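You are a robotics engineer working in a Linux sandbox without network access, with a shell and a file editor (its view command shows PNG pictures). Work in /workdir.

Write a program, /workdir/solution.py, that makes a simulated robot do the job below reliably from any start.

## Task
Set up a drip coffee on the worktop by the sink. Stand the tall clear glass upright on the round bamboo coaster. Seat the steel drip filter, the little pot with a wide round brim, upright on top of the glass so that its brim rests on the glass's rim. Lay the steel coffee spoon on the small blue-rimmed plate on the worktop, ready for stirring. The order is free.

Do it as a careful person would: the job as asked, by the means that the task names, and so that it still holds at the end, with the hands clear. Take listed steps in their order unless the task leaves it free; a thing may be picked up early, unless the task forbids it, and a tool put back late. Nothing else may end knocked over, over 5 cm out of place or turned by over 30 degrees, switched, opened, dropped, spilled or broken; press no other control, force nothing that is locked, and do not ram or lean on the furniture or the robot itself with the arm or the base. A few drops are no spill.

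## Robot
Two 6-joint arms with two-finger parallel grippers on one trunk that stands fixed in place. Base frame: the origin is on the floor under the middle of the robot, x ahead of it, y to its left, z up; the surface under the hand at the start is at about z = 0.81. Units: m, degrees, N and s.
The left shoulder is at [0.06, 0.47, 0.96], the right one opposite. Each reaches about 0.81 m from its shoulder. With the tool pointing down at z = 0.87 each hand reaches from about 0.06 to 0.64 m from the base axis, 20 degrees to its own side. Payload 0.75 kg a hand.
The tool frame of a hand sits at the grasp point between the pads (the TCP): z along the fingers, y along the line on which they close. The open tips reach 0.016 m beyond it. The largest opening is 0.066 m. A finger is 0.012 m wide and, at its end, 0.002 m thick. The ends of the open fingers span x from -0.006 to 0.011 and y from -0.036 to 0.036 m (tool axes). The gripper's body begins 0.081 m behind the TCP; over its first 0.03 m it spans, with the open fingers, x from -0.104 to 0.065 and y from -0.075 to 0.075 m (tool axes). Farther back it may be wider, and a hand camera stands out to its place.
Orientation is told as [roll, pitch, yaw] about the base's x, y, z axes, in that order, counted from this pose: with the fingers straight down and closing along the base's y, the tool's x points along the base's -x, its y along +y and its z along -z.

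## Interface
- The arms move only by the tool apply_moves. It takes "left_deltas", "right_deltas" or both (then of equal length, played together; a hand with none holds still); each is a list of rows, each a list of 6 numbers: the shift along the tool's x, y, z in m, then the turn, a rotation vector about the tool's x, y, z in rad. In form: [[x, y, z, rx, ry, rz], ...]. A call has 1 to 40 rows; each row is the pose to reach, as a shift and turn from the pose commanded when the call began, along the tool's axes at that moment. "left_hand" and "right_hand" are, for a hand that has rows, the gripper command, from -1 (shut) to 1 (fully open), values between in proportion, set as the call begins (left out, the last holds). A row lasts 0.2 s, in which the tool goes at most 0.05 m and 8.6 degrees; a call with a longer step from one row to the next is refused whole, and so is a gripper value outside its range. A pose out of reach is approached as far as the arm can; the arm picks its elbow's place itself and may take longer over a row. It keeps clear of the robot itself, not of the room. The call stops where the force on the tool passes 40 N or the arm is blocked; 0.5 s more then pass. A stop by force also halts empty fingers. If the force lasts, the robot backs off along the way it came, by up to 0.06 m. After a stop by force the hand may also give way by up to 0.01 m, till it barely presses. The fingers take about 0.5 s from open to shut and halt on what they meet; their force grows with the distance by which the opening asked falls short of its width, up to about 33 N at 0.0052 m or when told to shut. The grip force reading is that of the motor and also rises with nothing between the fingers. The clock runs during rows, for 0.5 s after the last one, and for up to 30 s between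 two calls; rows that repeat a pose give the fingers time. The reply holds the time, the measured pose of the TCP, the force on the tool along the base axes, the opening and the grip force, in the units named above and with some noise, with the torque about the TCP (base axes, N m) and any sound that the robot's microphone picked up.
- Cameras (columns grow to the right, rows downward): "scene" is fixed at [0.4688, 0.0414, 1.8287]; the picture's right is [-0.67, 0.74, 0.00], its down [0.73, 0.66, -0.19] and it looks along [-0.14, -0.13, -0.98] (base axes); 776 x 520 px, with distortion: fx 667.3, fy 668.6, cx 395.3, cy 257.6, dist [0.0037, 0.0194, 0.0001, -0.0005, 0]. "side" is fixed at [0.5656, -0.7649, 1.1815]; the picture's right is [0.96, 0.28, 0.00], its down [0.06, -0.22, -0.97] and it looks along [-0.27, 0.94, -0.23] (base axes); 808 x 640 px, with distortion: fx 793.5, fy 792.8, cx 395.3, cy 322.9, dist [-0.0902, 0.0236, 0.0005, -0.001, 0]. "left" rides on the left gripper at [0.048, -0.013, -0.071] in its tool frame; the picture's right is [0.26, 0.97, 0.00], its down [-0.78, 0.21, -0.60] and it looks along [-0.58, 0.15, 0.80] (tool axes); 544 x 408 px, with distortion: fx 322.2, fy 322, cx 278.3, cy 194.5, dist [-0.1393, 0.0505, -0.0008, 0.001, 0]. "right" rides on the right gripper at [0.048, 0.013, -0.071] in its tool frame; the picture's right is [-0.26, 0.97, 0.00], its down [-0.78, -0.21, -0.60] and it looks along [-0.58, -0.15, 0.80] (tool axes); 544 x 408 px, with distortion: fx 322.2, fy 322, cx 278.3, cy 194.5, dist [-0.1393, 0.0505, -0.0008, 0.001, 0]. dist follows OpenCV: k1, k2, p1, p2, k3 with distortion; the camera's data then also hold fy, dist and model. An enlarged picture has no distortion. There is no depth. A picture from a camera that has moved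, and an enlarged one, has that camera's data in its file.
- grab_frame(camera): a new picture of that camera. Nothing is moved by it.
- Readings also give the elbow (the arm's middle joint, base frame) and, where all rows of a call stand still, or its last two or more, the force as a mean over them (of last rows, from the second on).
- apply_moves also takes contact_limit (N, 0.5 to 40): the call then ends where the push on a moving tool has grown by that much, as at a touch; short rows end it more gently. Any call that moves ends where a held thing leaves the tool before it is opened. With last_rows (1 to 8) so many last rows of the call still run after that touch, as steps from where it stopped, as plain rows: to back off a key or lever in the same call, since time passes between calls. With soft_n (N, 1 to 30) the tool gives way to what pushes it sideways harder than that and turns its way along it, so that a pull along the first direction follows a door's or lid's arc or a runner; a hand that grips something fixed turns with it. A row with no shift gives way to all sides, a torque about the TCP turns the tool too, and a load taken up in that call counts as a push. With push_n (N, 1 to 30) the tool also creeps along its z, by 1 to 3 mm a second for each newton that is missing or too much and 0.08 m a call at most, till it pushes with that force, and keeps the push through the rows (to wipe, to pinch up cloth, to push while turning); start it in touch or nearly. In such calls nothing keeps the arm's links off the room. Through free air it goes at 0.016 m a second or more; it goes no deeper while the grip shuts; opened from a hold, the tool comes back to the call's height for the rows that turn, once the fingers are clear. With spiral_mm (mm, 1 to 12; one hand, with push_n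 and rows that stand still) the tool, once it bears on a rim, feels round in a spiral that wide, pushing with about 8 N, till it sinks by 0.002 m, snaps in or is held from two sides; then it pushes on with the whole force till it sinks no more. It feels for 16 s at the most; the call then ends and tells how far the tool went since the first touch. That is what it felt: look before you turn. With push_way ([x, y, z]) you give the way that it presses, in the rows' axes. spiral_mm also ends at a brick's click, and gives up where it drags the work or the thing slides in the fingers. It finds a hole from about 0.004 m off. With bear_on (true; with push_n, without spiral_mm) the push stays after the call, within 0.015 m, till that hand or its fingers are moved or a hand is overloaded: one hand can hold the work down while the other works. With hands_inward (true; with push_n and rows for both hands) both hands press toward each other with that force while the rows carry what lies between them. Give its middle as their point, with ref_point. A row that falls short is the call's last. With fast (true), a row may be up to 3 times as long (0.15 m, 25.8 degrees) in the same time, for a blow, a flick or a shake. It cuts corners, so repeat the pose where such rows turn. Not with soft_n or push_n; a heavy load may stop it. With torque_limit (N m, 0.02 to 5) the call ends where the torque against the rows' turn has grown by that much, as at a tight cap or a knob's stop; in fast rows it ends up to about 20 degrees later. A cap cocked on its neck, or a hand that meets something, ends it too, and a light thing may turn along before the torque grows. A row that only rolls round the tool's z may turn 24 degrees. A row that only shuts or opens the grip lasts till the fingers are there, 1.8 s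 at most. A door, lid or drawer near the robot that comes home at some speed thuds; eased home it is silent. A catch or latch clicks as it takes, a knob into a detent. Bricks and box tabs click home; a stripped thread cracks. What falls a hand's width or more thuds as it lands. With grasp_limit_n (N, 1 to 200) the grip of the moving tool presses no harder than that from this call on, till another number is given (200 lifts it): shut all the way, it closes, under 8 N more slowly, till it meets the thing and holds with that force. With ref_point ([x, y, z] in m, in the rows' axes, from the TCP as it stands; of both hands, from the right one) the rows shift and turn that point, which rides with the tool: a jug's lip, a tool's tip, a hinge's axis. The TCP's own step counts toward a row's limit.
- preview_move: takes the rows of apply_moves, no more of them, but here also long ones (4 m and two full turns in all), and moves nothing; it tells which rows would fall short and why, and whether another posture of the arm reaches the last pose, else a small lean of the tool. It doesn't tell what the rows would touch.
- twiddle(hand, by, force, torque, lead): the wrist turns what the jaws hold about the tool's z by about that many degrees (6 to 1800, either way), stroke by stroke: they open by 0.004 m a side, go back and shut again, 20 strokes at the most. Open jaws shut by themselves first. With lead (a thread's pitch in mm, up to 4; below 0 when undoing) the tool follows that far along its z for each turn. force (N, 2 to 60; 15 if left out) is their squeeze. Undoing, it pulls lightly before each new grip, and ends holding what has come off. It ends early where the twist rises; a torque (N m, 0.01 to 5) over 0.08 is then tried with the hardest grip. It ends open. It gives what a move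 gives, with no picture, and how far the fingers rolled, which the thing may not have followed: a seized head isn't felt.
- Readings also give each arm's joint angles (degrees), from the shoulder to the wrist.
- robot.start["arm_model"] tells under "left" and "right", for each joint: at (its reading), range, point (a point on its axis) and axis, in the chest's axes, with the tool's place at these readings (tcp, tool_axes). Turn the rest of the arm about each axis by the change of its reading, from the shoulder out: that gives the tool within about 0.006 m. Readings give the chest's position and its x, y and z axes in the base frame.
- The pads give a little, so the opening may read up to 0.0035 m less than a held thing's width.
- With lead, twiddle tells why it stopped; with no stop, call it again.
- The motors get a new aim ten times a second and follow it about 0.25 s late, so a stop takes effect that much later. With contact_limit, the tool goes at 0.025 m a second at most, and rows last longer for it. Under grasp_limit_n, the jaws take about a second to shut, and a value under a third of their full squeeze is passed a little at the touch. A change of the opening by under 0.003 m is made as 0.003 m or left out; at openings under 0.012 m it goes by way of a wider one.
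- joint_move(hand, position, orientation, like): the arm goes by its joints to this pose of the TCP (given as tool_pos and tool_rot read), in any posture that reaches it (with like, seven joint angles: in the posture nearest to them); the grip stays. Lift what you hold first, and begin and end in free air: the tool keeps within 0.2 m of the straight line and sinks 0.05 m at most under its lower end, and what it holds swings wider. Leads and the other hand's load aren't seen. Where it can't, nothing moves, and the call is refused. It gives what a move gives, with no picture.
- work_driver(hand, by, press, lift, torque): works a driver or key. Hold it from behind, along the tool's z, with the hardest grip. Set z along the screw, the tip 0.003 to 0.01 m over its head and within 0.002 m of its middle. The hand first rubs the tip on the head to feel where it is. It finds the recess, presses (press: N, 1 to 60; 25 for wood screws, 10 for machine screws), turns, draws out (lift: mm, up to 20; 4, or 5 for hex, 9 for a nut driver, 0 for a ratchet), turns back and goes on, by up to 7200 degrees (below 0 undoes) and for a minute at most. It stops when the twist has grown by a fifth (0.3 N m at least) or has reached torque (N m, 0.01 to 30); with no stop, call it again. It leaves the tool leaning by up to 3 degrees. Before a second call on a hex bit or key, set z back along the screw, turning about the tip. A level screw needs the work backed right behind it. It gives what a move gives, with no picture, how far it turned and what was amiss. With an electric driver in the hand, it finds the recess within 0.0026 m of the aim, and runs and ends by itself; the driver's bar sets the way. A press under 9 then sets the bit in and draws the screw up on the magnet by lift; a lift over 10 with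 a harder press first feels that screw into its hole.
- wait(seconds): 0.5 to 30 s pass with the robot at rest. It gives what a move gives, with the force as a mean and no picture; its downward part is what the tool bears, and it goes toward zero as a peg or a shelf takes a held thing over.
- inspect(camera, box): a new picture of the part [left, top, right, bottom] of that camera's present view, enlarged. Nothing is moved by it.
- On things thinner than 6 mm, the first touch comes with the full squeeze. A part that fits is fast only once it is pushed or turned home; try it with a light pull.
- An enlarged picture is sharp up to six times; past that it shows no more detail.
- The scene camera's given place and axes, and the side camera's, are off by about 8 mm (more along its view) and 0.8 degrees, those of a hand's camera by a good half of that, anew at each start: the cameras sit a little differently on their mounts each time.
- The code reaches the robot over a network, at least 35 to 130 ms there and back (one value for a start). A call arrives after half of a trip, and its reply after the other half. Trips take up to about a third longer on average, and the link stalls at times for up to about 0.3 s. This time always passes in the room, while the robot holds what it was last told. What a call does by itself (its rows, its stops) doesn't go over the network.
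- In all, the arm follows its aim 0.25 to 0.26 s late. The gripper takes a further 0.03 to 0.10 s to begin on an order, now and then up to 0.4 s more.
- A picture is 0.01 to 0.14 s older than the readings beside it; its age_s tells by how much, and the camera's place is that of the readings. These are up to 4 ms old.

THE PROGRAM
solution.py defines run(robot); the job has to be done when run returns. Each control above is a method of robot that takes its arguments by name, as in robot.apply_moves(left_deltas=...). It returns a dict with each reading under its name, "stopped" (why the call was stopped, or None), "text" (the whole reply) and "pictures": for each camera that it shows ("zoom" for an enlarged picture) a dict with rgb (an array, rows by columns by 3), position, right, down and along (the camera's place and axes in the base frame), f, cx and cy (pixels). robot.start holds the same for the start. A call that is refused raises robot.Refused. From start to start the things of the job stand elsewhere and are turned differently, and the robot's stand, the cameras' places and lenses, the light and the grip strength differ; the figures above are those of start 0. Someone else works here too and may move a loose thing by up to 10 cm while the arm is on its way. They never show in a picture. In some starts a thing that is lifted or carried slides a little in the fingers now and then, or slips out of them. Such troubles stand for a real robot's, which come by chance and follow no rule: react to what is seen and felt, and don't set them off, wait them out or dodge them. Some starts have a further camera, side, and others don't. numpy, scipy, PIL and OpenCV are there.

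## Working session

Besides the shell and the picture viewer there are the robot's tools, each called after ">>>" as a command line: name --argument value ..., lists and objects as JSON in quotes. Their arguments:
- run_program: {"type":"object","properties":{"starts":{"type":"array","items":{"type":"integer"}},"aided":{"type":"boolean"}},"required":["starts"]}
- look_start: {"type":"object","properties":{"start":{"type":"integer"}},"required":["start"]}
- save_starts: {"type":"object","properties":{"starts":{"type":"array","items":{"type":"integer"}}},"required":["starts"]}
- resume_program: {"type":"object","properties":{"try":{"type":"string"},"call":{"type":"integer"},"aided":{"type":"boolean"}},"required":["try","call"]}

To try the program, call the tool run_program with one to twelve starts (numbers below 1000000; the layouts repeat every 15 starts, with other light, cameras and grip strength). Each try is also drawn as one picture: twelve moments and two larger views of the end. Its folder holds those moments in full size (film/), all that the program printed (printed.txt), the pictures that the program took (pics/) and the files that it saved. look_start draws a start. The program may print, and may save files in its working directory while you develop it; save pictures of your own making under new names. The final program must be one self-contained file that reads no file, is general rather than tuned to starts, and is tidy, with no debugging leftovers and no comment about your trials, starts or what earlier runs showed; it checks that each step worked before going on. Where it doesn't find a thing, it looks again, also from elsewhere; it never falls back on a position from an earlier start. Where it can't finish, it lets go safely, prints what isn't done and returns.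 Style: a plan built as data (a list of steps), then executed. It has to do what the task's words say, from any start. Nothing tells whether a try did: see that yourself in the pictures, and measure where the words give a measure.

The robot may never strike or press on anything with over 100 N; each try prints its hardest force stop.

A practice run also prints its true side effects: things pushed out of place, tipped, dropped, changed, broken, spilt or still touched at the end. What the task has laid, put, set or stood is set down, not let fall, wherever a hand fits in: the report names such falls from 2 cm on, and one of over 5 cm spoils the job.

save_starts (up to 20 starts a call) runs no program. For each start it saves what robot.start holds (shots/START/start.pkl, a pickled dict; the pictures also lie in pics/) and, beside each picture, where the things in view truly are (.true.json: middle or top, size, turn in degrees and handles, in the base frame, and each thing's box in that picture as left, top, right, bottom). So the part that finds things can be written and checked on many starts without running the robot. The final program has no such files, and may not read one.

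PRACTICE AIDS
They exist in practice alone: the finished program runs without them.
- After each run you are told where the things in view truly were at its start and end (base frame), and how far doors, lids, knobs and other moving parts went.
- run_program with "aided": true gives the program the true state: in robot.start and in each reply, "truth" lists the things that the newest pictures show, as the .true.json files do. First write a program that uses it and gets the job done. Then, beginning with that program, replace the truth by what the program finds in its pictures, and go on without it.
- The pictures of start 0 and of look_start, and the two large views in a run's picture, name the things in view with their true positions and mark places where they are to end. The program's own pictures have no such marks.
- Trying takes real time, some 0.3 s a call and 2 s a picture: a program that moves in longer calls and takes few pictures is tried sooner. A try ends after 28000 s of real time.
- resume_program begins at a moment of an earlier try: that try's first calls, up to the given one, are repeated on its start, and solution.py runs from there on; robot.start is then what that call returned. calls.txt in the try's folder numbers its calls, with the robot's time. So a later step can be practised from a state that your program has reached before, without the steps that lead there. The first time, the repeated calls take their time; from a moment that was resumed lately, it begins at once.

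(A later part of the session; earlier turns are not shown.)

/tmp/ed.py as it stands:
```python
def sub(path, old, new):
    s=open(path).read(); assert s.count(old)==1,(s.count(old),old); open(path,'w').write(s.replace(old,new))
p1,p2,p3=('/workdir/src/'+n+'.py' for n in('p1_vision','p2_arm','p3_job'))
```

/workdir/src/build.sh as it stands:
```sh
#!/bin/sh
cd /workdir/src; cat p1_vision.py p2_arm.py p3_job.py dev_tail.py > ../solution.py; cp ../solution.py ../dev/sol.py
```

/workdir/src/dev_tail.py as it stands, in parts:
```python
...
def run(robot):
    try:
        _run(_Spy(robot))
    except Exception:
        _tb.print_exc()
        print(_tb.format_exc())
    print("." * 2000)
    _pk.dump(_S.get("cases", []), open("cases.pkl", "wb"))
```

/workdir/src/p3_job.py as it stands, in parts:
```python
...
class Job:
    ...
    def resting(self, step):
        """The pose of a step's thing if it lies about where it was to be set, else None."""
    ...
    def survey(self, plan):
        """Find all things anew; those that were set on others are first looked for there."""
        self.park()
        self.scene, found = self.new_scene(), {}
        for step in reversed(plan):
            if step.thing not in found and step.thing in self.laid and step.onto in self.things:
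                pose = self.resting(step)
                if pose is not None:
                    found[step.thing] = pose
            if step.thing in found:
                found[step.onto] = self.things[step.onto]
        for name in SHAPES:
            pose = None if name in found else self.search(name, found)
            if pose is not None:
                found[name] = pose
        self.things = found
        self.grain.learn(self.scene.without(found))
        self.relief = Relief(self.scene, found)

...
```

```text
truly, at the start (base frame, m): tall glass middle [0.546, -0.168, 0.868], turned -33.0 degrees; bamboo coaster middle [0.316, -0.155, 0.813], turned -8.0 degrees; drip coffee filter middle [0.315, 0.025, 0.843], turned 55.0 degrees; coffee spoon middle [0.415, 0.206, 0.815], turned -36.0 degrees; small plate middle [0.564, 0.011, 0.821], turned 158.0 degrees; dish brush middle [0.4, 0.45, 0.83], turned -90.0 degrees; sink tap spout middle [0.692, -0.912, 1.154], turned to 0.0 degrees (shut 0.0, open 60.0); muddy lime middle [0.42, -0.223, 0.829], turned -90.0 degrees
truly, at the end (base frame, m): tall glass middle [0.317, -0.157, 0.874], turned -49.0 degrees; bamboo coaster middle [0.316, -0.155, 0.813], turned -8.0 degrees; drip coffee filter middle [0.318, -0.158, 0.96], turned 39.0 degrees; coffee spoon middle [0.549, 0.021, 0.83], turned -41.0 degrees; small plate middle [0.564, 0.011, 0.821], turned 158.0 degrees; dish brush middle [0.4, 0.45, 0.83], turned -90.0 degrees; muddy lime middle [0.37, -0.283, 0.828], turned -90.0 degrees; wiping cloth middle [0.49, 0.751, 0.816], its own corners [[0.371, 0.786, 0.813], [0.372, 0.782, 0.82], [0.589, 0.818, 0.819], [0.588, 0.822, 0.813]], 53% lying open; muddy lime middle [0.42, -0.223, 0.829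], turned -90.0 degrees
truly, parts that move: sink tap spout turns from 0 (shut) to 60 (open) degrees: 0 at the start, 0 to 0 on the way, 0 at the end; top window-side drawer slides from 0 (shut) to 360 (open) mm: -0 at the start, -0 to -0 on the way, -0 at the end; tomato ketchup bottle flip lid turns from 0 (shut) to 150 (open) degrees: -0 at the start, -0 to -0 on the way, -0 at the end
9  1.5] tw [ 0.2 -1.9  3.7]
[111 184.8s] down        filter  [ 318.4 -161.7  960.5] lean [-0.2 -0.2] v=0.001 | -true [ 0.4 -3.7 -0.5] tilt 1
PLACED down fi [ 1 -1 87] t1
[117 199.5s] still       filter  [ 316.7 -161.7  960. ] lean [ 0.3 -0. ] v=0.6421 | -true [-1.3 -3.7 -0. ] tilt 0
PLACED still fi [ 1 -1 86] t0
[118 199.5s] still       spoon   [544.   17.3 835. ] lean [0. 0.] v=0.5241 | -true [-5.  -3.7  5. ] tilt 6
glass on the coaster: done
spoon on the plate: done
filter on the glass: done
..................................................................................................................................................................................................................................................................................................................................................................................................................................................................................................................................................................................................................................................................................................................................................................................................................................................................................................................................................................................................................................................................................................................................................................................................................................................................................................................................................................................................................................................................................................................................................................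..............................................................................................................................................................................................................................................................................................................................................................................................................................................................................................................

start 54: the program ran to its end; ended at 210 s after 123 calls; force stops 0; side effects: none; picture: runs/014_start54/film.png
truly, at the start (base frame, m): tall glass middle [0.511, -0.131, 0.868], turned 33.0 degrees; bamboo coaster middle [0.329, -0.02, 0.813], turned 166.0 degrees; drip coffee filter middle [0.353, 0.129, 0.843], turned -8.0 degrees; coffee spoon middle [0.309, 0.282, 0.815], turned 50.0 degrees; small plate middle [0.556, 0.118, 0.821], turned -154.0 degrees; muddy lime middle [0.42, -0.107, 0.829], turned -90.0 degrees; muddy lime middle [0.37, -0.167, 0.828], turned -90.0 degrees; sink tap spout middle [0.692, -0.862, 1.154], turned to 0.0 degrees (shut 0.0, open 60.0); bag of lemons middle [0.744, -0.598, 1.236], turned -90.0 degrees; small plate middle [0.46, -0.68, 0.639], turned -90.0 degrees
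truly, at the end (base frame, m): tall glass middle [0.33, -0.024, 0.874], turned 20.0 degrees; bamboo coaster middle [0.329, -0.02, 0.813], turned 166.0 degrees; drip coffee filter middle [0.331, -0.023, 0.96], turned -35.0 degrees; coffee spoon middle [0.551, 0.116, 0.835], turned 149.0 degrees; small plate middle [0.556, 0.118, 0.821], turned -154.0 degrees; dish brush middle [0.4, 0.5, 0.83], turned -90.0 degrees; wiping cloth middle [0.49, 0.801, 0.816], its own corners [[0.371, 0.836, 0.813], [0.372, 0.832, 0.82], [0.589, 0.868, 0.819], [0.588, 0.872, 0.813]], 53% lying open
truly, parts that move: sink tap spout turns from 0 (shut) to 60 (open) degrees: 0 at the start, 0 to 0 on the way, 0 at the end; top window-side drawer slides from 0 (shut) to 360 (open) mm: -0 at the start, -0 to -0 on the way, -0 at the end; tomato ketchup bottle flip lid turns from 0 (shut) to 150 (open) degrees: -0 at the start, -0 to -0 on the way, -0 at the end
.1  6.4  1.4] tw [-2.3  0.7 -1.6]
[116 192.7s] down        filter  [326.3 -14.4 959.4] lean [-0.   0.1] v=0.001 | -true [-3.7  8.6 -0.6] tilt 0
PLACED down fi [ 0  1 86] t0
[122 209.3s] still       filter  [327.8 -15.2 960. ] lean [ 0.5 -0.2] v=0.7098 | -true [-3.2  7.8 -0. ] tilt 0
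PLACED still fi [ 1  1 86] t0
[123 209.3s] still       spoon   [547.3 123.6 835. ] lean [0. 0.] v=0.6016 | -true [-3.7  7.6 -0. ] tilt 3
glass on the coaster: done
spoon on the plate: done
filter on the glass: done
................................................................................................................................................................................................................................................................................................................................................................................................................................................................................................................................................................................................................................................................................................................................................................................................................................................................................................................................................................................................................................................................................................................................................................................................................................................................................................................................................................................................................................................................................................................................................................................................................................................................................................................................................................................................................................................................................................................................................................................................................................................................................

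start 55: the program ran to its end; ended at 250 s after 139 calls; force stops 0; side effects: none; picture: runs/014_start55/film.png
truly, at the start (base frame, m): tall glass middle [0.55, -0.146, 0.868], turned 135.0 degrees; bamboo coaster middle [0.33, -0.097, 0.813], turned 170.0 degrees; drip coffee filter middle [0.353, 0.039, 0.843], turned 94.0 degrees; coffee spoon middle [0.397, 0.171, 0.815], turned 180.0 degrees; small plate middle [0.536, 0.02, 0.821], turned -83.0 degrees; sink tap spout middle [0.692, -0.862, 1.154], turned to 0.0 degrees (shut 0.0, open 60.0); muddy lime middle [0.42, -0.209, 0.829], turned -90.0 degrees; dish brush middle [0.4, 0.5, 0.83], turned -90.0 degrees
truly, at the end (base frame, m): tall glass middle [0.33, -0.098, 0.874], turned 131.0 degrees; bamboo coaster middle [0.33, -0.097, 0.813], turned 170.0 degrees; drip coffee filter middle [0.33, -0.098, 0.96], turned 99.0 degrees; coffee spoon middle [0.535, 0.017, 0.834], turned 131.0 degrees; small plate middle [0.537, 0.019, 0.821], turned -83.0 degrees; dish brush middle [0.4, 0.5, 0.83], turned -90.0 degrees; muddy lime middle [0.37, -0.269, 0.828], turned -90.0 degrees; muddy lime middle [0.42, -0.209, 0.829], turned -90.0 degrees
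truly, parts that move: sink tap spout turns from 0 (shut) to 60 (open) degrees: 0 at the start, 0 to 0 on the way, 0 at the end; soap pump slides from 0 (shut) to 14 (open) mm: -0 at the start, -0 to -0 on the way, -0 at the end; top window-side drawer slides from 0 (shut) to 360 (open) mm: -0 at the start, -0 to -0 on the way, -0 at the end; tomato ketchup bottle flip lid turns from 0 (shut) to 150 (open) degrees: -0 at the start, -0 to -0 on the way, -0 at the end
w [-2.  -3.9 -1.9]
[132 234.3s] down        filter  [ 317.4 -115.2  959. ] lean [ 0.1 -0.2] v=0.001 | -true [-12.6 -16.2  -1. ] tilt 0
PLACED down fi [ 0  0 86] t0
[138 249.0s] still       filter  [ 317.8 -114.4  960. ] lean [-0.   0.7] v=0.6569 | -true [-12.2 -16.4  -0. ] tilt 0
PLACED still fi [ 0  0 86] t0
[139 249.0s] still       spoon   [522.3   0.9 835. ] lean [0. 0.] v=0.5056 | -true [-12.7 -16.1   1. ] tilt 9
glass on the coaster: done
spoon on the plate: done
filter on the glass: done
.....................................................................................................................................................................................................................................................................................................................................................................................................................................................................................................................................................................................................................................................................................................................................................................................................................................................................................................................................................................................................................................................................................................................................................................................................................................................................................................................................................................................................................................................................................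...........................................................................................................................................................................................................................................................................................................................................................................................................................................................................................................................................................................................

start 56: the program ran to its end; ended at 207 s after 116 calls; force stops 0; side effects: none; picture: runs/014_start56/film.png
truly, at the start (base frame, m): tall glass middle [0.55, -0.212, 0.868], turned -162.0 degrees; bamboo coaster middle [0.312, -0.139, 0.813], turned -56.0 degrees; drip coffee filter middle [0.36, 0.04, 0.843], turned 170.0 degrees; coffee spoon middle [0.47, 0.151, 0.815], turned -5.0 degrees; small plate middle [0.529, -0.018, 0.821], turned -1.0 degrees; muddy lime middle [0.37, -0.278, 0.828], turned -90.0 degrees; muddy lime middle [0.42, -0.218, 0.829], turned -90.0 degrees; dish brush middle [0.4, 0.45, 0.83], turned -90.0 degrees
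truly, at the end (base frame, m): tall glass middle [0.31, -0.141, 0.874], turned -175.0 degrees; bamboo coaster middle [0.312, -0.139, 0.813], turned -57.0 degrees; drip coffee filter middle [0.312, -0.141, 0.96], turned 152.0 degrees; coffee spoon middle [0.53, -0.018, 0.835], turned -49.0 degrees; small plate middle [0.529, -0.018, 0.821], turned -1.0 degrees; dish brush middle [0.4, 0.45, 0.83], turned -90.0 degrees; muddy lime middle [0.37, -0.278, 0.828], turned -90.0 degrees; wiping cloth middle [0.49, 0.751, 0.816], its own corners [[0.371, 0.786, 0.813], [0.372, 0.782, 0.82], [0.589, 0.818, 0.819], [0.588, 0.823, 0.813]], 53% lying open; muddy lime middle [0.42, -0.218, 0.829], turned -90.0 degrees; flask cup middle [0.73, 0.59, 1.042], turned -90.0 degrees; tomato ketchup bottle flip lid middle [0.73, 0.485, 1.01], turned to -0.0 degrees (shut 0.0, open 150.0)
truly, parts that move: soap pump slides from 0 (shut) to 14 (open) mm: -0 at the start, -0 to -0 on the way, -0 at the end; top window-side drawer slides from 0 (shut) to 360 (open) mm: -0 at the start, -0 to -0 on the way, -0 at the end; tomato ketchup bottle flip lid turns from 0 (shut) to 150 (open) degrees: -0 at the start, -0 to -0 on the way, -0 at the end
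 tw [-0.4  0.9 -1.8]
[109 189.7s] down        filter  [ 300.  -142.2  959.3] lean [-0. -0.] v=0.001 | -true [-12.   -1.2  -0.7] tilt 0
PLACED down fi [ 2  0 87] t0
[115 205.9s] still       filter  [ 301.5 -143.   960. ] lean [ 1.1 -0.2] v=0.6332 | -true [-10.5  -2.   -0. ] tilt 0
PLACED still fi [ 2  0 86] t0
[116 205.9s] still       spoon   [517.1 -19.7 835. ] lean [0. 0.] v=0.6202 | -true [-12.9  -1.7   0. ] tilt 7
glass on the coaster: done
spoon on the plate: done
filter on the glass: done
.............................................................................................................................................................................................................................................................................................................................................................................................................................................................................................................................................................................................................................................................................................................................................................................................................................................................................................................................................................................................................................................................................................................................................................................................................................................................................................................................................................................................................................................................................................................................................................................................................................................................................................................................................................................................................................................................................................................................................................................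...................................................................................................
```

```bash
cd /workdir; python3 dev/summ.py 014; cat > dev/errs.py <<'E'
import sys,glob,re,numpy as np
np.set_printoptions(suppress=True,linewidth=220,precision=1)
for d in sorted(glob.glob(f'/workdir/runs/{sys.argv[1]}_start*'),key=lambda d:int(d.split('start')[1])):
    L=open(d+'/printed.txt').read().split('\n'); out=[]; sh={}
    for l in L:
        m=re.match(r'\[\s*(\d+) +[\d.]+s\] (.{11}) (\w+).*-true \[(.*?)\] tilt (\d+)',l)
        if m and m[2].strip() in('held','watch held','down','at grasp'):
            e=np.array(m[4].split(),float)
            if abs(e[2])>4.5 and m[3]!='spoon' or abs(e[2])>7: out.append(f"{m[1]} {m[2].strip()} {m[3]} dz {e[2]}")
        if l.startswith('PLACED down'): out.append(l[12:])
    print(d.split('/')[-1],' | '.join(out))
E
python3 dev/errs.py 014
```

```text
== 014_start45 calls 121 207.1 s  |  done  done  done
     slides ['gl@24:6']
     gl [ 0 -1 61] t0 | sp [-2 -2 13] t9 | fi [-1 -3 86] t0
== 014_start46 calls 121 200.5 s  |  done  done  done
     slides ['fi@97:-6']
     gl [-1 -1 61] t0 | sp [-18   8   9] t6 | fi [ 1 -1 86] t0
== 014_start47 calls 128 210.0 s  |  done  done  done
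     slides ['fi@100:-5']
     gl [ 0 -3 61] t0 | sp [-17   5   9] t6 | fi [ 3  3 86] t0
== 014_start48 calls 145 256.6 s  |  done  done  done
        >> MOVED glass call 19 apply_moves [0.474, -0.216, 0.868] -> [0.557, -0.253, 0.868] tilt 0 last seen at call 18
     [ 20 36.0s] pick sees glass [ 485.3 -237.9 867.5] lean [0. 0.] v=-0.0071 | -true [-72.7 15.1 -0.5] tilt 0 
     Setback: the glass is not where it was seen
     gl [ 0 -2 61] t0 | sp [ 2 -1 13] t5 | fi [ 2 -2 86] t0
== 014_start49 calls 136 233.2 s  |  done  done  done
     slides ['sp@67:-4', 'fi@113:-4']
     gl [ 1 -1 61] t0 | sp [-1 -4 13] t11 | fi [ 0 -2 86] t0
== 014_start50 calls 120 198.4 s  |  done  done  done
     gl [ 0 -1 61] t0 | sp [-5 -2 13] t3 | fi [ 0 -3 86] t0
== 014_start51 calls 120 210.2 s  |  done  done  done
     gl [ 0  0 61] t0 | sp [ 0 -1 14] t6 | fi [-2  1 86] t0
== 014_start52 calls 128 227.5 s  |  done  done  done
     slides ['gl@37:5']
     gl [ 1 -3 61] t0 | sp [-10  13   9] t6 | fi [ 2 -1 86] t0
== 014_start53 calls 118 200.6 s  |  done  done  done
     gl [ 1 -2 61] t0 | sp [-15  10   9] t6 | fi [ 1 -1 86] t0
== 014_start54 calls 123 210.1 s  |  done  done  done
     slides ['fi@100:-4']
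     gl [ 1 -4 61] t0 | sp [-5 -2 14] t3 | fi [ 1  1 86] t0
== 014_start55 calls 139 249.7 s  |  done  done  done
        >> MOVED spoon call 56 apply_moves [0.397, 0.171, 0.815] -> [0.365, 0.261, 0.815] tilt 0 last seen at call 55
     [ 57 103.6s] pick sees spoon [383.8 148.4 815. ] lean [0. 0.] v=0.0817 | -true [ 18.8 -112.6 0. ] tilt 0 
     Setback: the spoon is not where it was seen
     gl [ 0 -1 61] t0 | sp [-2 -2 13] t9 | fi [ 0  0 86] t0
== 014_start56 calls 116 207.1 s  |  done  done  done
     gl [-2 -2 61] t0 | sp [ 1  0 14] t7 | fi [ 2  0 86] t0
conf-co 0.69(50) 0.69(56) | pick-gl -0.01(48) 0.36(47) | held-gl 0.32(52) 0.35(50) | watc-gl 0.35(48) 0.35(50) | stil-gl 0.41(54) 0.42(47) | conf-pl 0.79(48) 0.79(51) | pick-sp 0.08(55) 0.71(50) | held-sp 0.36(52) 0.41(56) | watc-sp 0.29(51) 0.32(52) | stil-sp 0.48(45) 0.5(55) | conf-gl 0.43(56) 0.44(48) | pick-fi 0.56(52) 0.58(53) | held-fi 0.27(52) 0.33(49) | watc-fi 0.4(52) 0.41(53) | stil-fi 0.62(47) 0.63(56)
014_start45 gl [ 0 -1 61] t0 | sp [-3 -3 13] t2 | fi [-1 -3 87] t0
014_start46 gl [-1 -1 61] t0 | sp [-3 -5 16] t0 | fi [ 1 -2 86] t0
014_start47 gl [ 0 -3 61] t1 | sp [-7 -3 15] t1 | fi [ 2  5 88] t0
014_start48 gl [-1 -2 61] t0 | sp [ 1 -1 17] t3 | fi [ 2 -2 86] t0
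014_start49 gl [ 0 -1 61] t0 | sp [-5 -4 15] t2 | fi [ 0 -2 86] t0
014_start50 33 watch held glass dz 5.3 | gl [ 0 -1 61] t0 | sp [-5 -4 15] t1 | fi [-1 -3 87] t1
014_start51 29 held glass dz -5.9 | 33 watch held glass dz 4.7 | gl [-1 -1 61] t0 | 74 held spoon dz -8.7 | 75 down spoon dz -8.6 | sp [-2  0 14] t2 | 76 down spoon dz -8.7 | 77 down spoon dz -8.8 | fi [-2  1 86] t0
014_start52 30 held glass dz -5.3 | gl [ 1 -3 61] t0 | sp [-3  1 17] t5 | fi [ 1 -1 86] t0
014_start53 gl [ 0 -3 61] t0 | sp [-2 -1 14] t2 | fi [ 1 -1 87] t1
014_start54 gl [ 0 -4 61] t1 | sp [-4 -3 17] t3 | fi [ 0  1 86] t0
014_start55 35 watch held glass dz 5.2 | gl [-1 -2 61] t1 | sp [-2 -2 16] t0 | fi [ 0  0 86] t0
014_start56 gl [-2 -2 61] t0 | sp [ 1  0 16] t4 | fi [ 2  0 87] t0
```

```bash
cd /workdir; cat > /tmp/e3.py <<'E'
exec(open('/tmp/ed.py').read())
sub(p3,'''            if step.thing not in found and step.thing in self.laid and step.onto in self.things:
                pose = self.resting(step)
''','''            if step.onto not in self.things:
                continue
            if step.thing not in found and step.thing in self.laid:
                pose = self.resting(step)
''')
sub('/workdir/src/dev_tail.py','print("." * 2000)','print("." * 2500)')
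E
python3 /tmp/e3.py && sh src/build.sh; grep -v '^\.\.\.' runs/014_start51/printed.txt | grep spoon | sed -n 4,22p | cut -c1-175;  grep -v '^\.\.\.' runs/014_start52/printed.txt | grep 'held.*filter' | cut -c1-175
```

```text
[ 48  83.0s] found       spoon   [301.8 240.  815. ] lean [ 0. -0.] v=0.8425 | -true [-6.2 -9.  -0. ] tilt 0
[ 48  83.0s] grasp left  spoon   [301.8 240.  815. ] lean [ 0. -0.] v=[-105.869 -100.       5.       0.       0.271    0.083] | -true [-6.2 -9.  -0. ] tilt 0
[ 53  99.8s] overhead    spoon   [301.8 240.  815. ] lean [ 0. -0.] v=0 | -true [-6.2 -9.  -0. ] tilt 0 | sh [-5.5 -4.9  0.9] tw [-0.1  2.3  1.1]
[ 55 102.6s] pick sees   spoon   [302.7 241.6 815. ] lean [ 0. -0.] v=0.8356 | -true [-5.3 -7.4 -0. ] tilt 0 | sh [-4.7 -5.2  0.1] tw [-0.1  2.2  1.6]
[ 57 104.5s] pick sees   spoon   [302.6 241.9 815. ] lean [ 0. -0.] v=0.8145 | -true [-5.4 -7.1 -0. ] tilt 0 | sh [-4.6 -5.1  0.2] tw [0.1 2.2 1.9]
[ 59 107.4s] at grasp    spoon   [303.  242.  814.9] lean [0.1 0.2] v=0.0005 | -true [-5.  -7.  -0.1] tilt 0
[ 60 109.2s] shut        spoon   [302.7 242.  814.6] lean [0.1 0.2] v=0.0051 | -true [-5.3 -7.  -0.4] tilt 0
[ 62 110.6s] held        spoon   [302.7 237.4 829.9] lean [-0.2 -0. ] v=[ 0.6953  0.0051 -0.0025 -0.      0.0934  0.421 ] | -true [ -5.3 -10.6  -3.1] tilt 0 | sh [-4.7 -5.1 -0
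[ 63 110.6s] route       spoon   [349.  229.5 833. ] lean [0. 0.] v=[0.018 0.018 0.018 0.018 0.018 0.018 0.018 0.018 0.041 0.041 0.041] | -true [ 40.  -18.5   0. ] tilt 0
[ 65 113.0s] held        spoon   [349.8 229.6 832.9] lean [0.5 0.9] v=[ 0.7092  0.0051 -0.0008  0.     -0.6334 -0.059 ] | -true [ -5.2 -11.4  -3.1] tilt 0 | sh [-4.3 -5.3  0.7
[ 67 117.5s] held        spoon   [514.8 219.1 854.2] lean [0.  1.5] v=[ 0.6395  0.0051 -0.0019  0.     -0.8106 -0.2311] | -true [ -5.2 -12.9  -4.8] tilt 0 | sh [-4.3 -5.1  0.6
[ 70 119.2s] watch held  spoon   [515.6 227.  854.5] lean [ 0.1 -1.9] v=0.4827 | -true [-5.4 -8.   1.5] tilt 1
[ 71 119.2s] held        spoon   [515.9 221.2 846.5] lean [0.5 0.4] v=[ 0.6482  0.0051 -0.0014  0.     -0.3546  0.0613] | -true [ -5.1 -13.8  -6.5] tilt 1 | sh [-4.5 -5.2  0.6
[ 73 121.2s] watch held  spoon   [516.1 215.6 838. ] lean [0.2 0.3] v=0.2856 | -true [ -3.9 -14.4  -5. ] tilt 2
[ 74 121.2s] held        spoon   [514.9 214.8 834.3] lean [-0.1  0.8] v=[ 0.5474  0.0051 -0.0017 -0.     -0.6042 -0.1452] | -true [ -5.1 -15.2  -8.7] tilt 2 | sh [-4.5 -4.9  0
[ 75 123.4s] down        spoon   [515.5 215.7 826.4] lean [-0.2 -0.1] v=0.001 | -true [ -4.5 -15.3  -8.6] tilt 2
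[ 76 124.4s] down        spoon   [516.  215.6 826.3] lean [-0.4 -0.1] v=0.004 | -true [ -5.  -15.4  -8.7] tilt 2
[ 77 125.7s] down        spoon   [516.6 215.6 826.2] lean [-0.4  0.3] v=0.007 | -true [ -4.4 -14.4  -8.8] tilt 2
[ 83 142.3s] still       spoon   [516.7 222.2 835. ] lean [-0.  0.] v=0.5283 | -true [-5.3 -7.8 -0. ] tilt 6
[105 187.3s] held        filter  [352.5 -11.5 860.2] lean [ 5.  -0.7] v=[ 0.3317  0.0045 -0.0026  5.555   0.2244  0.    ] | -true [ 4.5  3.5 -0.8] tilt 5 | sh [3.2 5.  1.2] tw
[108 191.0s] held        filter  [361.9 -18.8 863. ] lean [ 0.  -0.6] v=[ 0.3125  0.0045  0.0004  0.0171 -0.2598 -0.    ] | -true [ 3.9  4.2 -1. ] tilt 0 | sh [3.  5.3 0.6] tw
[110 194.9s] held        filter  [347.2 -80.8 930. ] lean [-0. -0.] v=[ 0.2827  0.0045 -0.0002 -0.0564  0.2654 -0.    ] | -true [ 4.2  4.2 -1. ] tilt 0 | sh [2.4 5.  0.4] tw [
[112 199.7s] held        filter  [ 306.9 -198.1  992.6] lean [-0.8  0.4] v=[ 0.2742  0.0045  0.001  -0.825  -0.1124  0.    ] | -true [3.9 3.9 0.6] tilt 0 | sh [1.8 5.2 0.4] tw
[116 203.8s] watch held  filter  [ 305.8 -197.6  974.7] lean [-0.4 -0. ] v=0.4006 | -true [3.8 4.4 0.7] tilt 0
[117 203.8s] held        filter  [ 306.7 -198.7  973.6] lean [-0.3  0.2] v=[ 0.2756  0.0045 -0.0001 -0.1998  0.136  -0.    ] | -true [ 4.7  3.3 -0.4] tilt 0 | sh [1.8 5.3 0.6]
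[119 206.7s] watch held  filter  [ 306.9 -197.9  970. ] lean [-0.3  0.3] v=0.4061 | -true [3.9 4.1 0. ] tilt 1
[120 206.7s] held        filter  [ 307.3 -199.   968.6] lean [-0.1  0.8] v=[ 0.2691  0.0045  0.     -0.424   0.2398  0.    ] | -true [ 4.3  3.  -0.4] tilt 1 | sh [2.1 5.3 0.4]
```

>>> run_program --starts '[57,58,59,60,61,62,63,64,65,66,67,68]' --aided true

```text
start 57: the program ran to its end; ended at 237 s after 131 calls; force stops 0; side effects: none; picture: runs/015_start57/film.png
truly, at the start (base frame, m): tall glass middle [0.537, -0.031, 0.868], turned -116.0 degrees; bamboo coaster middle [0.297, -0.045, 0.813], turned 94.0 degrees; drip coffee filter middle [0.331, 0.111, 0.843], turned -100.0 degrees; coffee spoon middle [0.307, 0.31, 0.815], turned 120.0 degrees; small plate middle [0.553, 0.166, 0.821], turned 102.0 degrees; bag of lemons middle [0.744, -0.648, 1.236], turned -90.0 degrees; dish brush middle [0.4, 0.45, 0.83], turned -90.0 degrees; soap pump middle [0.756, -0.56, 0.965], slid to -0.0 (shut 0.0, open 0.014); sink tap spout middle [0.692, -0.912, 1.154], turned to 0.0 degrees (shut 0.0, open 60.0); rice bowl middle [0.44, -0.572, 0.656], turned -90.0 degrees; bag of chayote middle [0.745, -0.47, 1.234], turned -90.0 degrees; small plate middle [0.46, -0.73, 0.639], turned -90.0 degrees
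truly, at the end (base frame, m): tall glass middle [0.297, -0.044, 0.874], turned -128.0 degrees; bamboo coaster middle [0.297, -0.045, 0.813], turned 94.0 degrees; drip coffee filter middle [0.299, -0.038, 0.96], turned -137.0 degrees; coffee spoon middle [0.561, 0.152, 0.83], turned 134.0 degrees; small plate middle [0.553, 0.166, 0.821], turned 102.0 degrees; dish brush middle [0.4, 0.45, 0.83], turned -90.0 degrees
truly, parts that move: soap pump slides from 0 (shut) to 14 (open) mm: -0 at the start, -0 to -0 on the way, -0 at the end; sink tap spout turns from 0 (shut) to 60 (open) degrees: 0 at the start, 0 to 0 on the way, 0 at the end; top window-side drawer slides from 0 (shut) to 360 (open) mm: -0 at the start, -0 to -0 on the way, -0 at the end; basin cupboard right door turns from 0 (shut) to 100 (open) degrees: 0 at the start, 0 to 0 on the way, 0 at the end; tomato ketchup bottle flip lid turns from 0 (shut) to 150 (open) degrees: -0 at the start, -0 to -0 on the way, -0 at the end
.........................................................................................................................................................................................................................................................................................................................................................................................................................................................................................................................................................................................................................................................................................................................................................................................................................................................................................................................................................................................................................................................................................................................................................................................................................................................................................................................................................................................................................................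..........................................................................................................................................................................................................................................................................................................................................................................................................................................................................................................................................................................................................................................................................................................................................................................................................................................................................................................................................................................................................................................................................................................................................................

start 58: the program ran to its end; ended at 210 s after 120 calls; force stops 0; side effects: none; picture: runs/015_start58/film.png
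truly, at the start (base frame, m): tall glass middle [0.578, -0.036, 0.868], turned -42.0 degrees; bamboo coaster middle [0.35, 0.061, 0.813], turned 118.0 degrees; drip coffee filter middle [0.3, 0.202, 0.843], turned 30.0 degrees; coffee spoon middle [0.41, 0.318, 0.815], turned 168.0 degrees; small plate middle [0.556, 0.18, 0.821], turned -97.0 degrees; dish brush middle [0.4, 0.5, 0.83], turned -90.0 degrees; opened fish sauce bottle cap middle [0.72, 0.31, 1.004], turned -90.0 degrees; bag of lemons middle [0.744, -0.598, 1.236], turned -90.0 degrees; sink tap spout middle [0.692, -0.862, 1.154], turned to 0.0 degrees (shut 0.0, open 60.0); opened fish sauce bottle middle [0.72, 0.31, 0.91], turned -90.0 degrees; soap pump middle [0.756, -0.51, 0.965], slid to -0.0 (shut 0.0, open 0.014); mung bean jar lid middle [0.71, 0.43, 0.915], turned -90.0 degrees; muddy lime middle [0.42, -0.044, 0.829], turned -90.0 degrees; small plate middle [0.46, -0.68, 0.639], turned -90.0 degrees; rice bowl middle [0.44, -0.522, 0.656], turned -90.0 degrees; mung bean jar middle [0.71, 0.43, 0.865], turned -90.0 degrees
truly, at the end (base frame, m): tall glass middle [0.348, 0.053, 0.874], turned -55.0 degrees; bamboo coaster middle [0.35, 0.061, 0.813], turned 118.0 degrees; drip coffee filter middle [0.348, 0.055, 0.96], turned -9.0 degrees; coffee spoon middle [0.568, 0.169, 0.83], turned 152.0 degrees; small plate middle [0.556, 0.18, 0.821], turned -97.0 degrees; dish brush middle [0.4, 0.5, 0.83], turned -90.0 degrees
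truly, parts that move: sink tap spout turns from 0 (shut) to 60 (open) degrees: 0 at the start, 0 to 0 on the way, 0 at the end; soap pump slides from 0 (shut) to 14 (open) mm: -0 at the start, -0 to -0 on the way, -0 at the end; tomato ketchup bottle flip lid turns from 0 (shut) to 150 (open) degrees: -0 at the start, -0 to -0 on the way, -0 at the end; top window-side drawer slides from 0 (shut) to 360 (open) mm: -0 at the start, -0 to -0 on the way, -0 at the end
........................................................................................................................................................................................................................................................................................................................................................................................................................................................................................................................................................................................................................................................................................................................................................................................................................................................................................................................................................................................................................................................................................................................................................................................................................................................................................................................................................................................................................................................................................................................................................................................................................................................................................................................................................................................................................................................................................................................................................................................................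...........................................................................................................................................................................................................................................................................................................................................................................................................................................................................................................................................................................................

start 59: the program ran to its end; ended at 207 s after 118 calls; force stops 0; side effects: none; picture: runs/015_start59/film.png
truly, at the start (base frame, m): tall glass middle [0.549, -0.032, 0.868], turned 56.0 degrees; bamboo coaster middle [0.32, 0.037, 0.813], turned -7.0 degrees; drip coffee filter middle [0.298, 0.149, 0.843], turned -91.0 degrees; coffee spoon middle [0.41, 0.161, 0.815], turned -85.0 degrees; small plate middle [0.573, 0.261, 0.821], turned -72.0 degrees; sink tap spout middle [0.692, -0.862, 1.154], turned to 0.0 degrees (shut 0.0, open 60.0); bag of lemons middle [0.744, -0.598, 1.236], turned -90.0 degrees; muddy lime middle [0.42, -0.091, 0.829], turned -90.0 degrees; soap pump middle [0.756, -0.51, 0.965], slid to -0.0 (shut 0.0, open 0.014); muddy lime middle [0.37, -0.151, 0.828], turned -90.0 degrees; dish brush middle [0.4, 0.5, 0.83], turned -90.0 degrees; small plate middle [0.46, -0.68, 0.639], turned -90.0 degrees; rice bowl middle [0.44, -0.522, 0.656], turned -90.0 degrees
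truly, at the end (base frame, m): tall glass middle [0.321, 0.035, 0.874], turned 40.0 degrees; bamboo coaster middle [0.32, 0.037, 0.813], turned -7.0 degrees; drip coffee filter middle [0.321, 0.037, 0.96], turned -114.0 degrees; coffee spoon middle [0.558, 0.251, 0.83], turned 9.0 degrees; small plate middle [0.573, 0.261, 0.821], turned -72.0 degrees; dish brush middle [0.4, 0.5, 0.83], turned -90.0 degrees; wiping cloth middle [0.49, 0.801, 0.816], its own corners [[0.371, 0.836, 0.813], [0.372, 0.832, 0.82], [0.589, 0.868, 0.819], [0.588, 0.872, 0.813]], 53% lying open; tomato ketchup bottle flip lid middle [0.73, 0.535, 1.01], turned to -0.0 degrees (shut 0.0, open 150.0)
truly, parts that move: sink tap spout turns from 0 (shut) to 60 (open) degrees: 0 at the start, 0 to 0 on the way, 0 at the end; soap pump slides from 0 (shut) to 14 (open) mm: -0 at the start, -0 to -0 on the way, -0 at the end; tomato ketchup bottle flip lid turns from 0 (shut) to 150 (open) degrees: -0 at the start, -0 to -0 on the way, -0 at the end; top window-side drawer slides from 0 (shut) to 360 (open) mm: -0 at the start, -0 to -0 on the way, -0 at the end
.......................................................................................................................................................................................................................................................................................................................................................................................................................................................................................................................................................................................................................................................................................................................................................................................................................................................................................................................................................................................................................................................................................................................................................................................................................................................................................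............................................................................................................................................................................................................................................................................................................................................................................................................................................................................................................................................................................................................................................................................................................................................................................................................................................................................................................................................................................................................................................................................................................................................................................................................................................................................................................

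start 60: the program ran to its end; ended at 210 s after 120 calls; force stops 0; side effects: none; picture: runs/015_start60/film.png
truly, at the start (base frame, m): tall glass middle [0.57, -0.179, 0.868], turned 31.0 degrees; bamboo coaster middle [0.308, -0.092, 0.813], turned 112.0 degrees; drip coffee filter middle [0.293, 0.041, 0.843], turned -162.0 degrees; coffee spoon middle [0.419, 0.2, 0.815], turned 148.0 degrees; small plate middle [0.505, -0.006, 0.821], turned -4.0 degrees; muddy lime middle [0.391, -0.24, 0.829], turned -90.0 degrees; muddy lime middle [0.341, -0.3, 0.828], turned -90.0 degrees
truly, at the end (base frame, m): tall glass middle [0.311, -0.092, 0.874], turned 22.0 degrees; bamboo coaster middle [0.308, -0.092, 0.813], turned 112.0 degrees; drip coffee filter middle [0.309, -0.095, 0.96], turned -155.0 degrees; coffee spoon middle [0.511, -0.023, 0.83], turned 132.0 degrees; small plate middle [0.505, -0.006, 0.821], turned -4.0 degrees; dish brush middle [0.4, 0.5, 0.83], turned -90.0 degrees; muddy lime middle [0.341, -0.3, 0.828], turned -90.0 degrees; muddy lime middle [0.391, -0.24, 0.829], turned -90.0 degrees; wiping cloth middle [0.49, 0.801, 0.816], its own corners [[0.371, 0.836, 0.813], [0.372, 0.832, 0.82], [0.589, 0.868, 0.819], [0.588, 0.873, 0.813]], 53% lying open
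truly, parts that move: soap pump slides from 0 (shut) to 14 (open) mm: -0 at the start, -0 to -0 on the way, -0 at the end; top window-side drawer slides from 0 (shut) to 360 (open) mm: -0 at the start, -0 to -0 on the way, -0 at the end; tomato ketchup bottle flip lid turns from 0 (shut) to 150 (open) degrees: -0 at the start, -0 to -0 on the way, -0 at the end
..................................................................................................................................................................................................................................................................................................................................................................................................................................................................................................................................................................................................................................................................................................................................................................................................................................................................................................................................................................................................................................................................................................................................................................................................................................................................................................................................................................................................................................................................................................................................................................................................................................................................................................................................................................................................................................................................................................................................................................................................................................................................................................................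.................................................................................................................................................................................................................................................................................................................................................................................................................................................................................

start 61: the program ran to its end; ended at 215 s after 127 calls; force stops 0; side effects: none; picture: runs/015_start61/film.png
truly, at the start (base frame, m): tall glass middle [0.59, -0.158, 0.868], turned -54.0 degrees; bamboo coaster middle [0.31, -0.094, 0.813], turned -38.0 degrees; drip coffee filter middle [0.337, 0.073, 0.843], turned -130.0 degrees; coffee spoon middle [0.478, 0.217, 0.815], turned -2.0 degrees; small plate middle [0.531, 0.08, 0.821], turned 48.0 degrees; muddy lime middle [0.42, -0.151, 0.829], turned -90.0 degrees; sink tap spout middle [0.692, -0.862, 1.154], turned to 0.0 degrees (shut 0.0, open 60.0); muddy lime middle [0.37, -0.211, 0.828], turned -90.0 degrees
truly, at the end (base frame, m): tall glass middle [0.311, -0.097, 0.874], turned -41.0 degrees; bamboo coaster middle [0.31, -0.094, 0.813], turned -38.0 degrees; drip coffee filter middle [0.314, -0.095, 0.96], turned -131.0 degrees; coffee spoon middle [0.516, 0.091, 0.83], turned -39.0 degrees; small plate middle [0.531, 0.08, 0.821], turned 48.0 degrees; dish brush middle [0.4, 0.5, 0.83], turned -90.0 degrees; muddy lime middle [0.37, -0.211, 0.828], turned -90.0 degrees
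truly, parts that move: sink tap spout turns from 0 (shut) to 60 (open) degrees: 0 at the start, 0 to 0 on the way, 0 at the end; soap pump slides from 0 (shut) to 14 (open) mm: -0 at the start, -0 to -0 on the way, -0 at the end; top window-side drawer slides from 0 (shut) to 360 (open) mm: -0 at the start, -0 to -0 on the way, -0 at the end; tomato ketchup bottle flip lid turns from 0 (shut) to 150 (open) degrees: -0 at the start, -0 to -0 on the way, -0 at the end
........................................................................................................................................................................................................................................................................................................................................................................................................................................................................................................................................................................................................................................................................................................................................................................................................................................................................................................................................................................................................................................................................................................................................................................................................................................................................................................................................................................................................................................................................................................................................................................................................................................................................................................................................................................................................................................................................................................................................................................................................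...........................................................................................................................................................................................................................................................................................................................................................................................................................................................................................................................................................................................

start 62: the program ran to its end; ended at 218 s after 127 calls; force stops 0; side effects: none; picture: runs/015_start62/film.png
truly, at the start (base frame, m): tall glass middle [0.547, -0.059, 0.868], turned -56.0 degrees; bamboo coaster middle [0.299, -0.039, 0.813], turned 138.0 degrees; drip coffee filter middle [0.313, 0.182, 0.843], turned 84.0 degrees; coffee spoon middle [0.388, 0.315, 0.815], turned 6.0 degrees; small plate middle [0.516, 0.128, 0.821], turned 61.0 degrees; muddy lime middle [0.42, -0.096, 0.829], turned -90.0 degrees; sink tap spout middle [0.692, -0.862, 1.154], turned to 0.0 degrees (shut 0.0, open 60.0); bag of lemons middle [0.744, -0.598, 1.236], turned -90.0 degrees; dish brush middle [0.4, 0.5, 0.83], turned -90.0 degrees; muddy lime middle [0.37, -0.156, 0.828], turned -90.0 degrees; soap pump middle [0.756, -0.51, 0.965], slid to -0.0 (shut 0.0, open 0.014); opened fish sauce bottle cap middle [0.72, 0.31, 1.004], turned -90.0 degrees; small plate middle [0.46, -0.68, 0.639], turned -90.0 degrees; rice bowl middle [0.44, -0.522, 0.656], turned -90.0 degrees
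truly, at the end (base frame, m): tall glass middle [0.299, -0.04, 0.874], turned -61.0 degrees; bamboo coaster middle [0.299, -0.039, 0.813], turned 138.0 degrees; drip coffee filter middle [0.296, -0.036, 0.96], turned 47.0 degrees; coffee spoon middle [0.513, 0.122, 0.835], turned -40.0 degrees; small plate middle [0.516, 0.128, 0.821], turned 61.0 degrees; dish brush middle [0.4, 0.5, 0.83], turned -90.0 degrees
truly, parts that move: sink tap spout turns from 0 (shut) to 60 (open) degrees: 0 at the start, 0 to 0 on the way, 0 at the end; soap pump slides from 0 (shut) to 14 (open) mm: -0 at the start, -0 to -0 on the way, -0 at the end; top window-side drawer slides from 0 (shut) to 360 (open) mm: -0 at the start, -0 to -0 on the way, -0 at the end; tomato ketchup bottle flip lid turns from 0 (shut) to 150 (open) degrees: -0 at the start, -0 to -0 on the way, -0 at the end
...................................................................................................................................................................................................................................................................................................................................................................................................................................................................................................................................................................................................................................................................................................................................................................................................................................................................................................................................................................................................................................................................................................................................................................................................................................................................................................................................................................................................................................................................................................................................................................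................................................................................................................................................................................................................................................................................................................................................................................................................................................................................................................................................................................................................................................................................................................................................................................................................................................................................................................................................................................................................................

start 63: the program ran to its end; ended at 219 s after 125 calls; force stops 0; side effects: none; picture: runs/015_start63/film.png
truly, at the start (base frame, m): tall glass middle [0.474, -0.216, 0.868], turned 23.0 degrees; bamboo coaster middle [0.319, -0.107, 0.813], turned -92.0 degrees; drip coffee filter middle [0.341, 0.113, 0.843], turned -83.0 degrees; coffee spoon middle [0.469, 0.217, 0.815], turned -77.0 degrees; small plate middle [0.569, 0.01, 0.821], turned -3.0 degrees; muddy lime middle [0.391, -0.24, 0.829], turned -90.0 degrees; muddy lime middle [0.341, -0.3, 0.828], turned -90.0 degrees
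truly, at the end (base frame, m): tall glass middle [0.32, -0.108, 0.874], turned 47.0 degrees; bamboo coaster middle [0.319, -0.107, 0.813], turned -93.0 degrees; drip coffee filter middle [0.32, -0.11, 0.96], turned -117.0 degrees; coffee spoon middle [0.563, 0.008, 0.834], turned -40.0 degrees; small plate middle [0.569, 0.01, 0.821], turned -3.0 degrees; dish brush middle [0.4, 0.5, 0.83], turned -90.0 degrees; muddy lime middle [0.341, -0.3, 0.828], turned -90.0 degrees; muddy lime middle [0.391, -0.24, 0.829], turned -90.0 degrees; wiping cloth middle [0.49, 0.801, 0.816], its own corners [[0.371, 0.836, 0.813], [0.372, 0.832, 0.82], [0.589, 0.868, 0.819], [0.588, 0.873, 0.813]], 53% lying open; tomato ketchup bottle flip lid middle [0.73, 0.535, 1.01], turned to -0.0 degrees (shut 0.0, open 150.0)
truly, parts that move: tomato ketchup bottle flip lid turns from 0 (shut) to 150 (open) degrees: -0 at the start, -0 to -0 on the way, -0 at the end; soap pump slides from 0 (shut) to 14 (open) mm: -0 at the start, -0 to -0 on the way, -0 at the end; top window-side drawer slides from 0 (shut) to 360 (open) mm: -0 at the start, -0 to -0 on the way, -0 at the end
.................................................................................................................................................................................................................................................................................................................................................................................................................................................................................................................................................................................................................................................................................................................................................................................................................................................................................................................................................................................................................................................................................................................................................................................................................................................................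..................................................................................................................................................................................................................................................................................................................................................................................................................................................................................................................................................................................................................................................................................................................................................................................................................................................................................................................................................................................................................................................................................................................................................................................................................................................................................................................................

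start 64: the program ran to its end; ended at 220 s after 125 calls; force stops 0; side effects: none; picture: runs/015_start64/film.png
truly, at the start (base frame, m): tall glass middle [0.541, -0.125, 0.868], turned 8.0 degrees; bamboo coaster middle [0.3, -0.086, 0.813], turned -139.0 degrees; drip coffee filter middle [0.353, 0.058, 0.843], turned -160.0 degrees; coffee spoon middle [0.339, 0.228, 0.815], turned -58.0 degrees; small plate middle [0.533, 0.056, 0.821], turned -147.0 degrees; muddy lime middle [0.42, -0.132, 0.829], turned -90.0 degrees; muddy lime middle [0.37, -0.192, 0.828], turned -90.0 degrees; sink tap spout middle [0.692, -0.862, 1.154], turned to 0.0 degrees (shut 0.0, open 60.0); bag of lemons middle [0.744, -0.598, 1.236], turned -90.0 degrees; small plate middle [0.46, -0.68, 0.639], turned -90.0 degrees
truly, at the end (base frame, m): tall glass middle [0.3, -0.085, 0.874], turned 18.0 degrees; bamboo coaster middle [0.3, -0.085, 0.813], turned -140.0 degrees; drip coffee filter middle [0.302, -0.086, 0.96], turned -165.0 degrees; coffee spoon middle [0.53, 0.054, 0.834], turned -41.0 degrees; small plate middle [0.533, 0.056, 0.821], turned -147.0 degrees; dish brush middle [0.4, 0.5, 0.83], turned -90.0 degrees; muddy lime middle [0.37, -0.192, 0.828], turned -90.0 degrees
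truly, parts that move: sink tap spout turns from 0 (shut) to 60 (open) degrees: 0 at the start, 0 to 0 on the way, 0 at the end; soap pump slides from 0 (shut) to 14 (open) mm: -0 at the start, -0 to -0 on the way, -0 at the end; top window-side drawer slides from 0 (shut) to 360 (open) mm: -0 at the start, -0 to -0 on the way, -0 at the end
.......................................................................................................................................................................................................................................................................................................................................................................................................................................................................................................................................................................................................................................................................................................................................................................................................................................................................................................................................................................................................................................................................................................................................................................................................................................................................................................................................................................................................................................................................................................................................................................................................................................................................................................................................................................................................................................................................................................................................................................................................................................................................................................................................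............................................................................................................................................................................................................................................................................................................................................................................................................................................................

start 65: the program ran to its end; ended at 220 s after 121 calls; force stops 0; side effects: none; picture: runs/015_start65/film.png
truly, at the start (base frame, m): tall glass middle [0.56, -0.09, 0.868], turned 39.0 degrees; bamboo coaster middle [0.356, -0.105, 0.813], turned -171.0 degrees; drip coffee filter middle [0.398, 0.07, 0.843], turned -104.0 degrees; coffee spoon middle [0.473, 0.252, 0.815], turned 37.0 degrees; small plate middle [0.604, 0.055, 0.821], turned 1.0 degrees; muddy lime middle [0.47, -0.159, 0.829], turned -90.0 degrees; sink tap spout middle [0.742, -0.862, 1.154], turned to 0.0 degrees (shut 0.0, open 60.0)
truly, at the end (base frame, m): tall glass middle [0.356, -0.104, 0.874], turned 39.0 degrees; bamboo coaster middle [0.356, -0.105, 0.813], turned -171.0 degrees; drip coffee filter middle [0.356, -0.106, 0.96], turned -129.0 degrees; coffee spoon middle [0.601, 0.053, 0.834], turned -39.0 degrees; small plate middle [0.604, 0.055, 0.821], turned 1.0 degrees; dish brush middle [0.45, 0.5, 0.83], turned -90.0 degrees; muddy lime middle [0.42, -0.219, 0.828], turned -90.0 degrees
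truly, parts that move: sink tap spout turns from 0 (shut) to 60 (open) degrees: 0 at the start, 0 to 0 on the way, 0 at the end; top window-side drawer slides from 0 (shut) to 360 (open) mm: -0 at the start, -0 to -0 on the way, -0 at the end
............................................................................................................................................................................................................................................................................................................................................................................................................................................................................................................................................................................................................................................................................................................................................................................................................................................................................................................................................................................................................................................................................................................................................................................................................................................................................................................................................................................................................................................................................................................................................................................................................................................................................................................................................................................................................................................................................................................................................................................................................................................................................................................................................................................................................................................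.......................................................................................................................................................................................................................................................................................................................................................

start 66: the program ran to its end; ended at 228 s after 136 calls; force stops 0; side effects: none; picture: runs/015_start66/film.png
truly, at the start (base frame, m): tall glass middle [0.569, -0.167, 0.868], turned 154.0 degrees; bamboo coaster middle [0.347, -0.027, 0.813], turned -86.0 degrees; drip coffee filter middle [0.302, 0.098, 0.843], turned 70.0 degrees; coffee spoon middle [0.308, 0.249, 0.815], turned -106.0 degrees; small plate middle [0.522, 0.231, 0.821], turned -1.0 degrees; dish brush middle [0.4, 0.5, 0.83], turned -90.0 degrees; opened fish sauce bottle cap middle [0.72, 0.31, 1.004], turned -90.0 degrees; sink tap spout middle [0.692, -0.862, 1.154], turned to 0.0 degrees (shut 0.0, open 60.0); opened fish sauce bottle middle [0.72, 0.31, 0.91], turned -90.0 degrees; mung bean jar lid middle [0.71, 0.43, 0.915], turned -90.0 degrees; bag of lemons middle [0.744, -0.598, 1.236], turned -90.0 degrees; small plate middle [0.46, -0.68, 0.639], turned -90.0 degrees; mung bean jar middle [0.71, 0.43, 0.865], turned -90.0 degrees; sponge middle [0.72, 0.1, 0.826]
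truly, at the end (base frame, m): tall glass middle [0.346, -0.03, 0.874], turned 169.0 degrees; bamboo coaster middle [0.347, -0.027, 0.813], turned -86.0 degrees; drip coffee filter middle [0.349, -0.029, 0.96], turned 48.0 degrees; coffee spoon middle [0.506, 0.234, 0.83], turned -31.0 degrees; small plate middle [0.522, 0.231, 0.821], turned -1.0 degrees; dish brush middle [0.4, 0.5, 0.83], turned -90.0 degrees; muddy lime middle [0.37, -0.207, 0.828], turned -90.0 degrees
truly, parts that move: sink tap spout turns from 0 (shut) to 60 (open) degrees: 0 at the start, 0 to 0 on the way, 0 at the end; tomato ketchup bottle flip lid turns from 0 (shut) to 150 (open) degrees: -0 at the start, -0 to -0 on the way, -0 at the end; top window-side drawer slides from 0 (shut) to 360 (open) mm: -0 at the start, -0 to -0 on the way, -0 at the end
..........................................................................................................................................................................................................................................................................................................................................................................................................................................................................................................................................................................................................................................................................................................................................................................................................................................................................................................................................................................................................................................................................................................................................................................................................................................................................................................................................................................................................................................................................................................................................................................................................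.........................................................................................................................................................................................................................................................................................................................................................................................................................................................................................................................................................................................................................................................................................................................................................................................................................................................................................................................................................................................

start 67: the program ran to its end; ended at 253 s after 137 calls; force stops 0; side effects: none; picture: runs/015_start67/film.png
truly, at the start (base frame, m): tall glass middle [0.586, -0.175, 0.868], turned -122.0 degrees; bamboo coaster middle [0.3, -0.198, 0.813], turned 73.0 degrees; drip coffee filter middle [0.346, -0.016, 0.843], turned 126.0 degrees; coffee spoon middle [0.324, 0.18, 0.815], turned 72.0 degrees; small plate middle [0.561, 0.001, 0.821], turned -76.0 degrees; muddy lime middle [0.37, -0.29, 0.828], turned -90.0 degrees; muddy lime middle [0.42, -0.23, 0.829], turned -90.0 degrees; dish brush middle [0.4, 0.4, 0.83], turned -90.0 degrees
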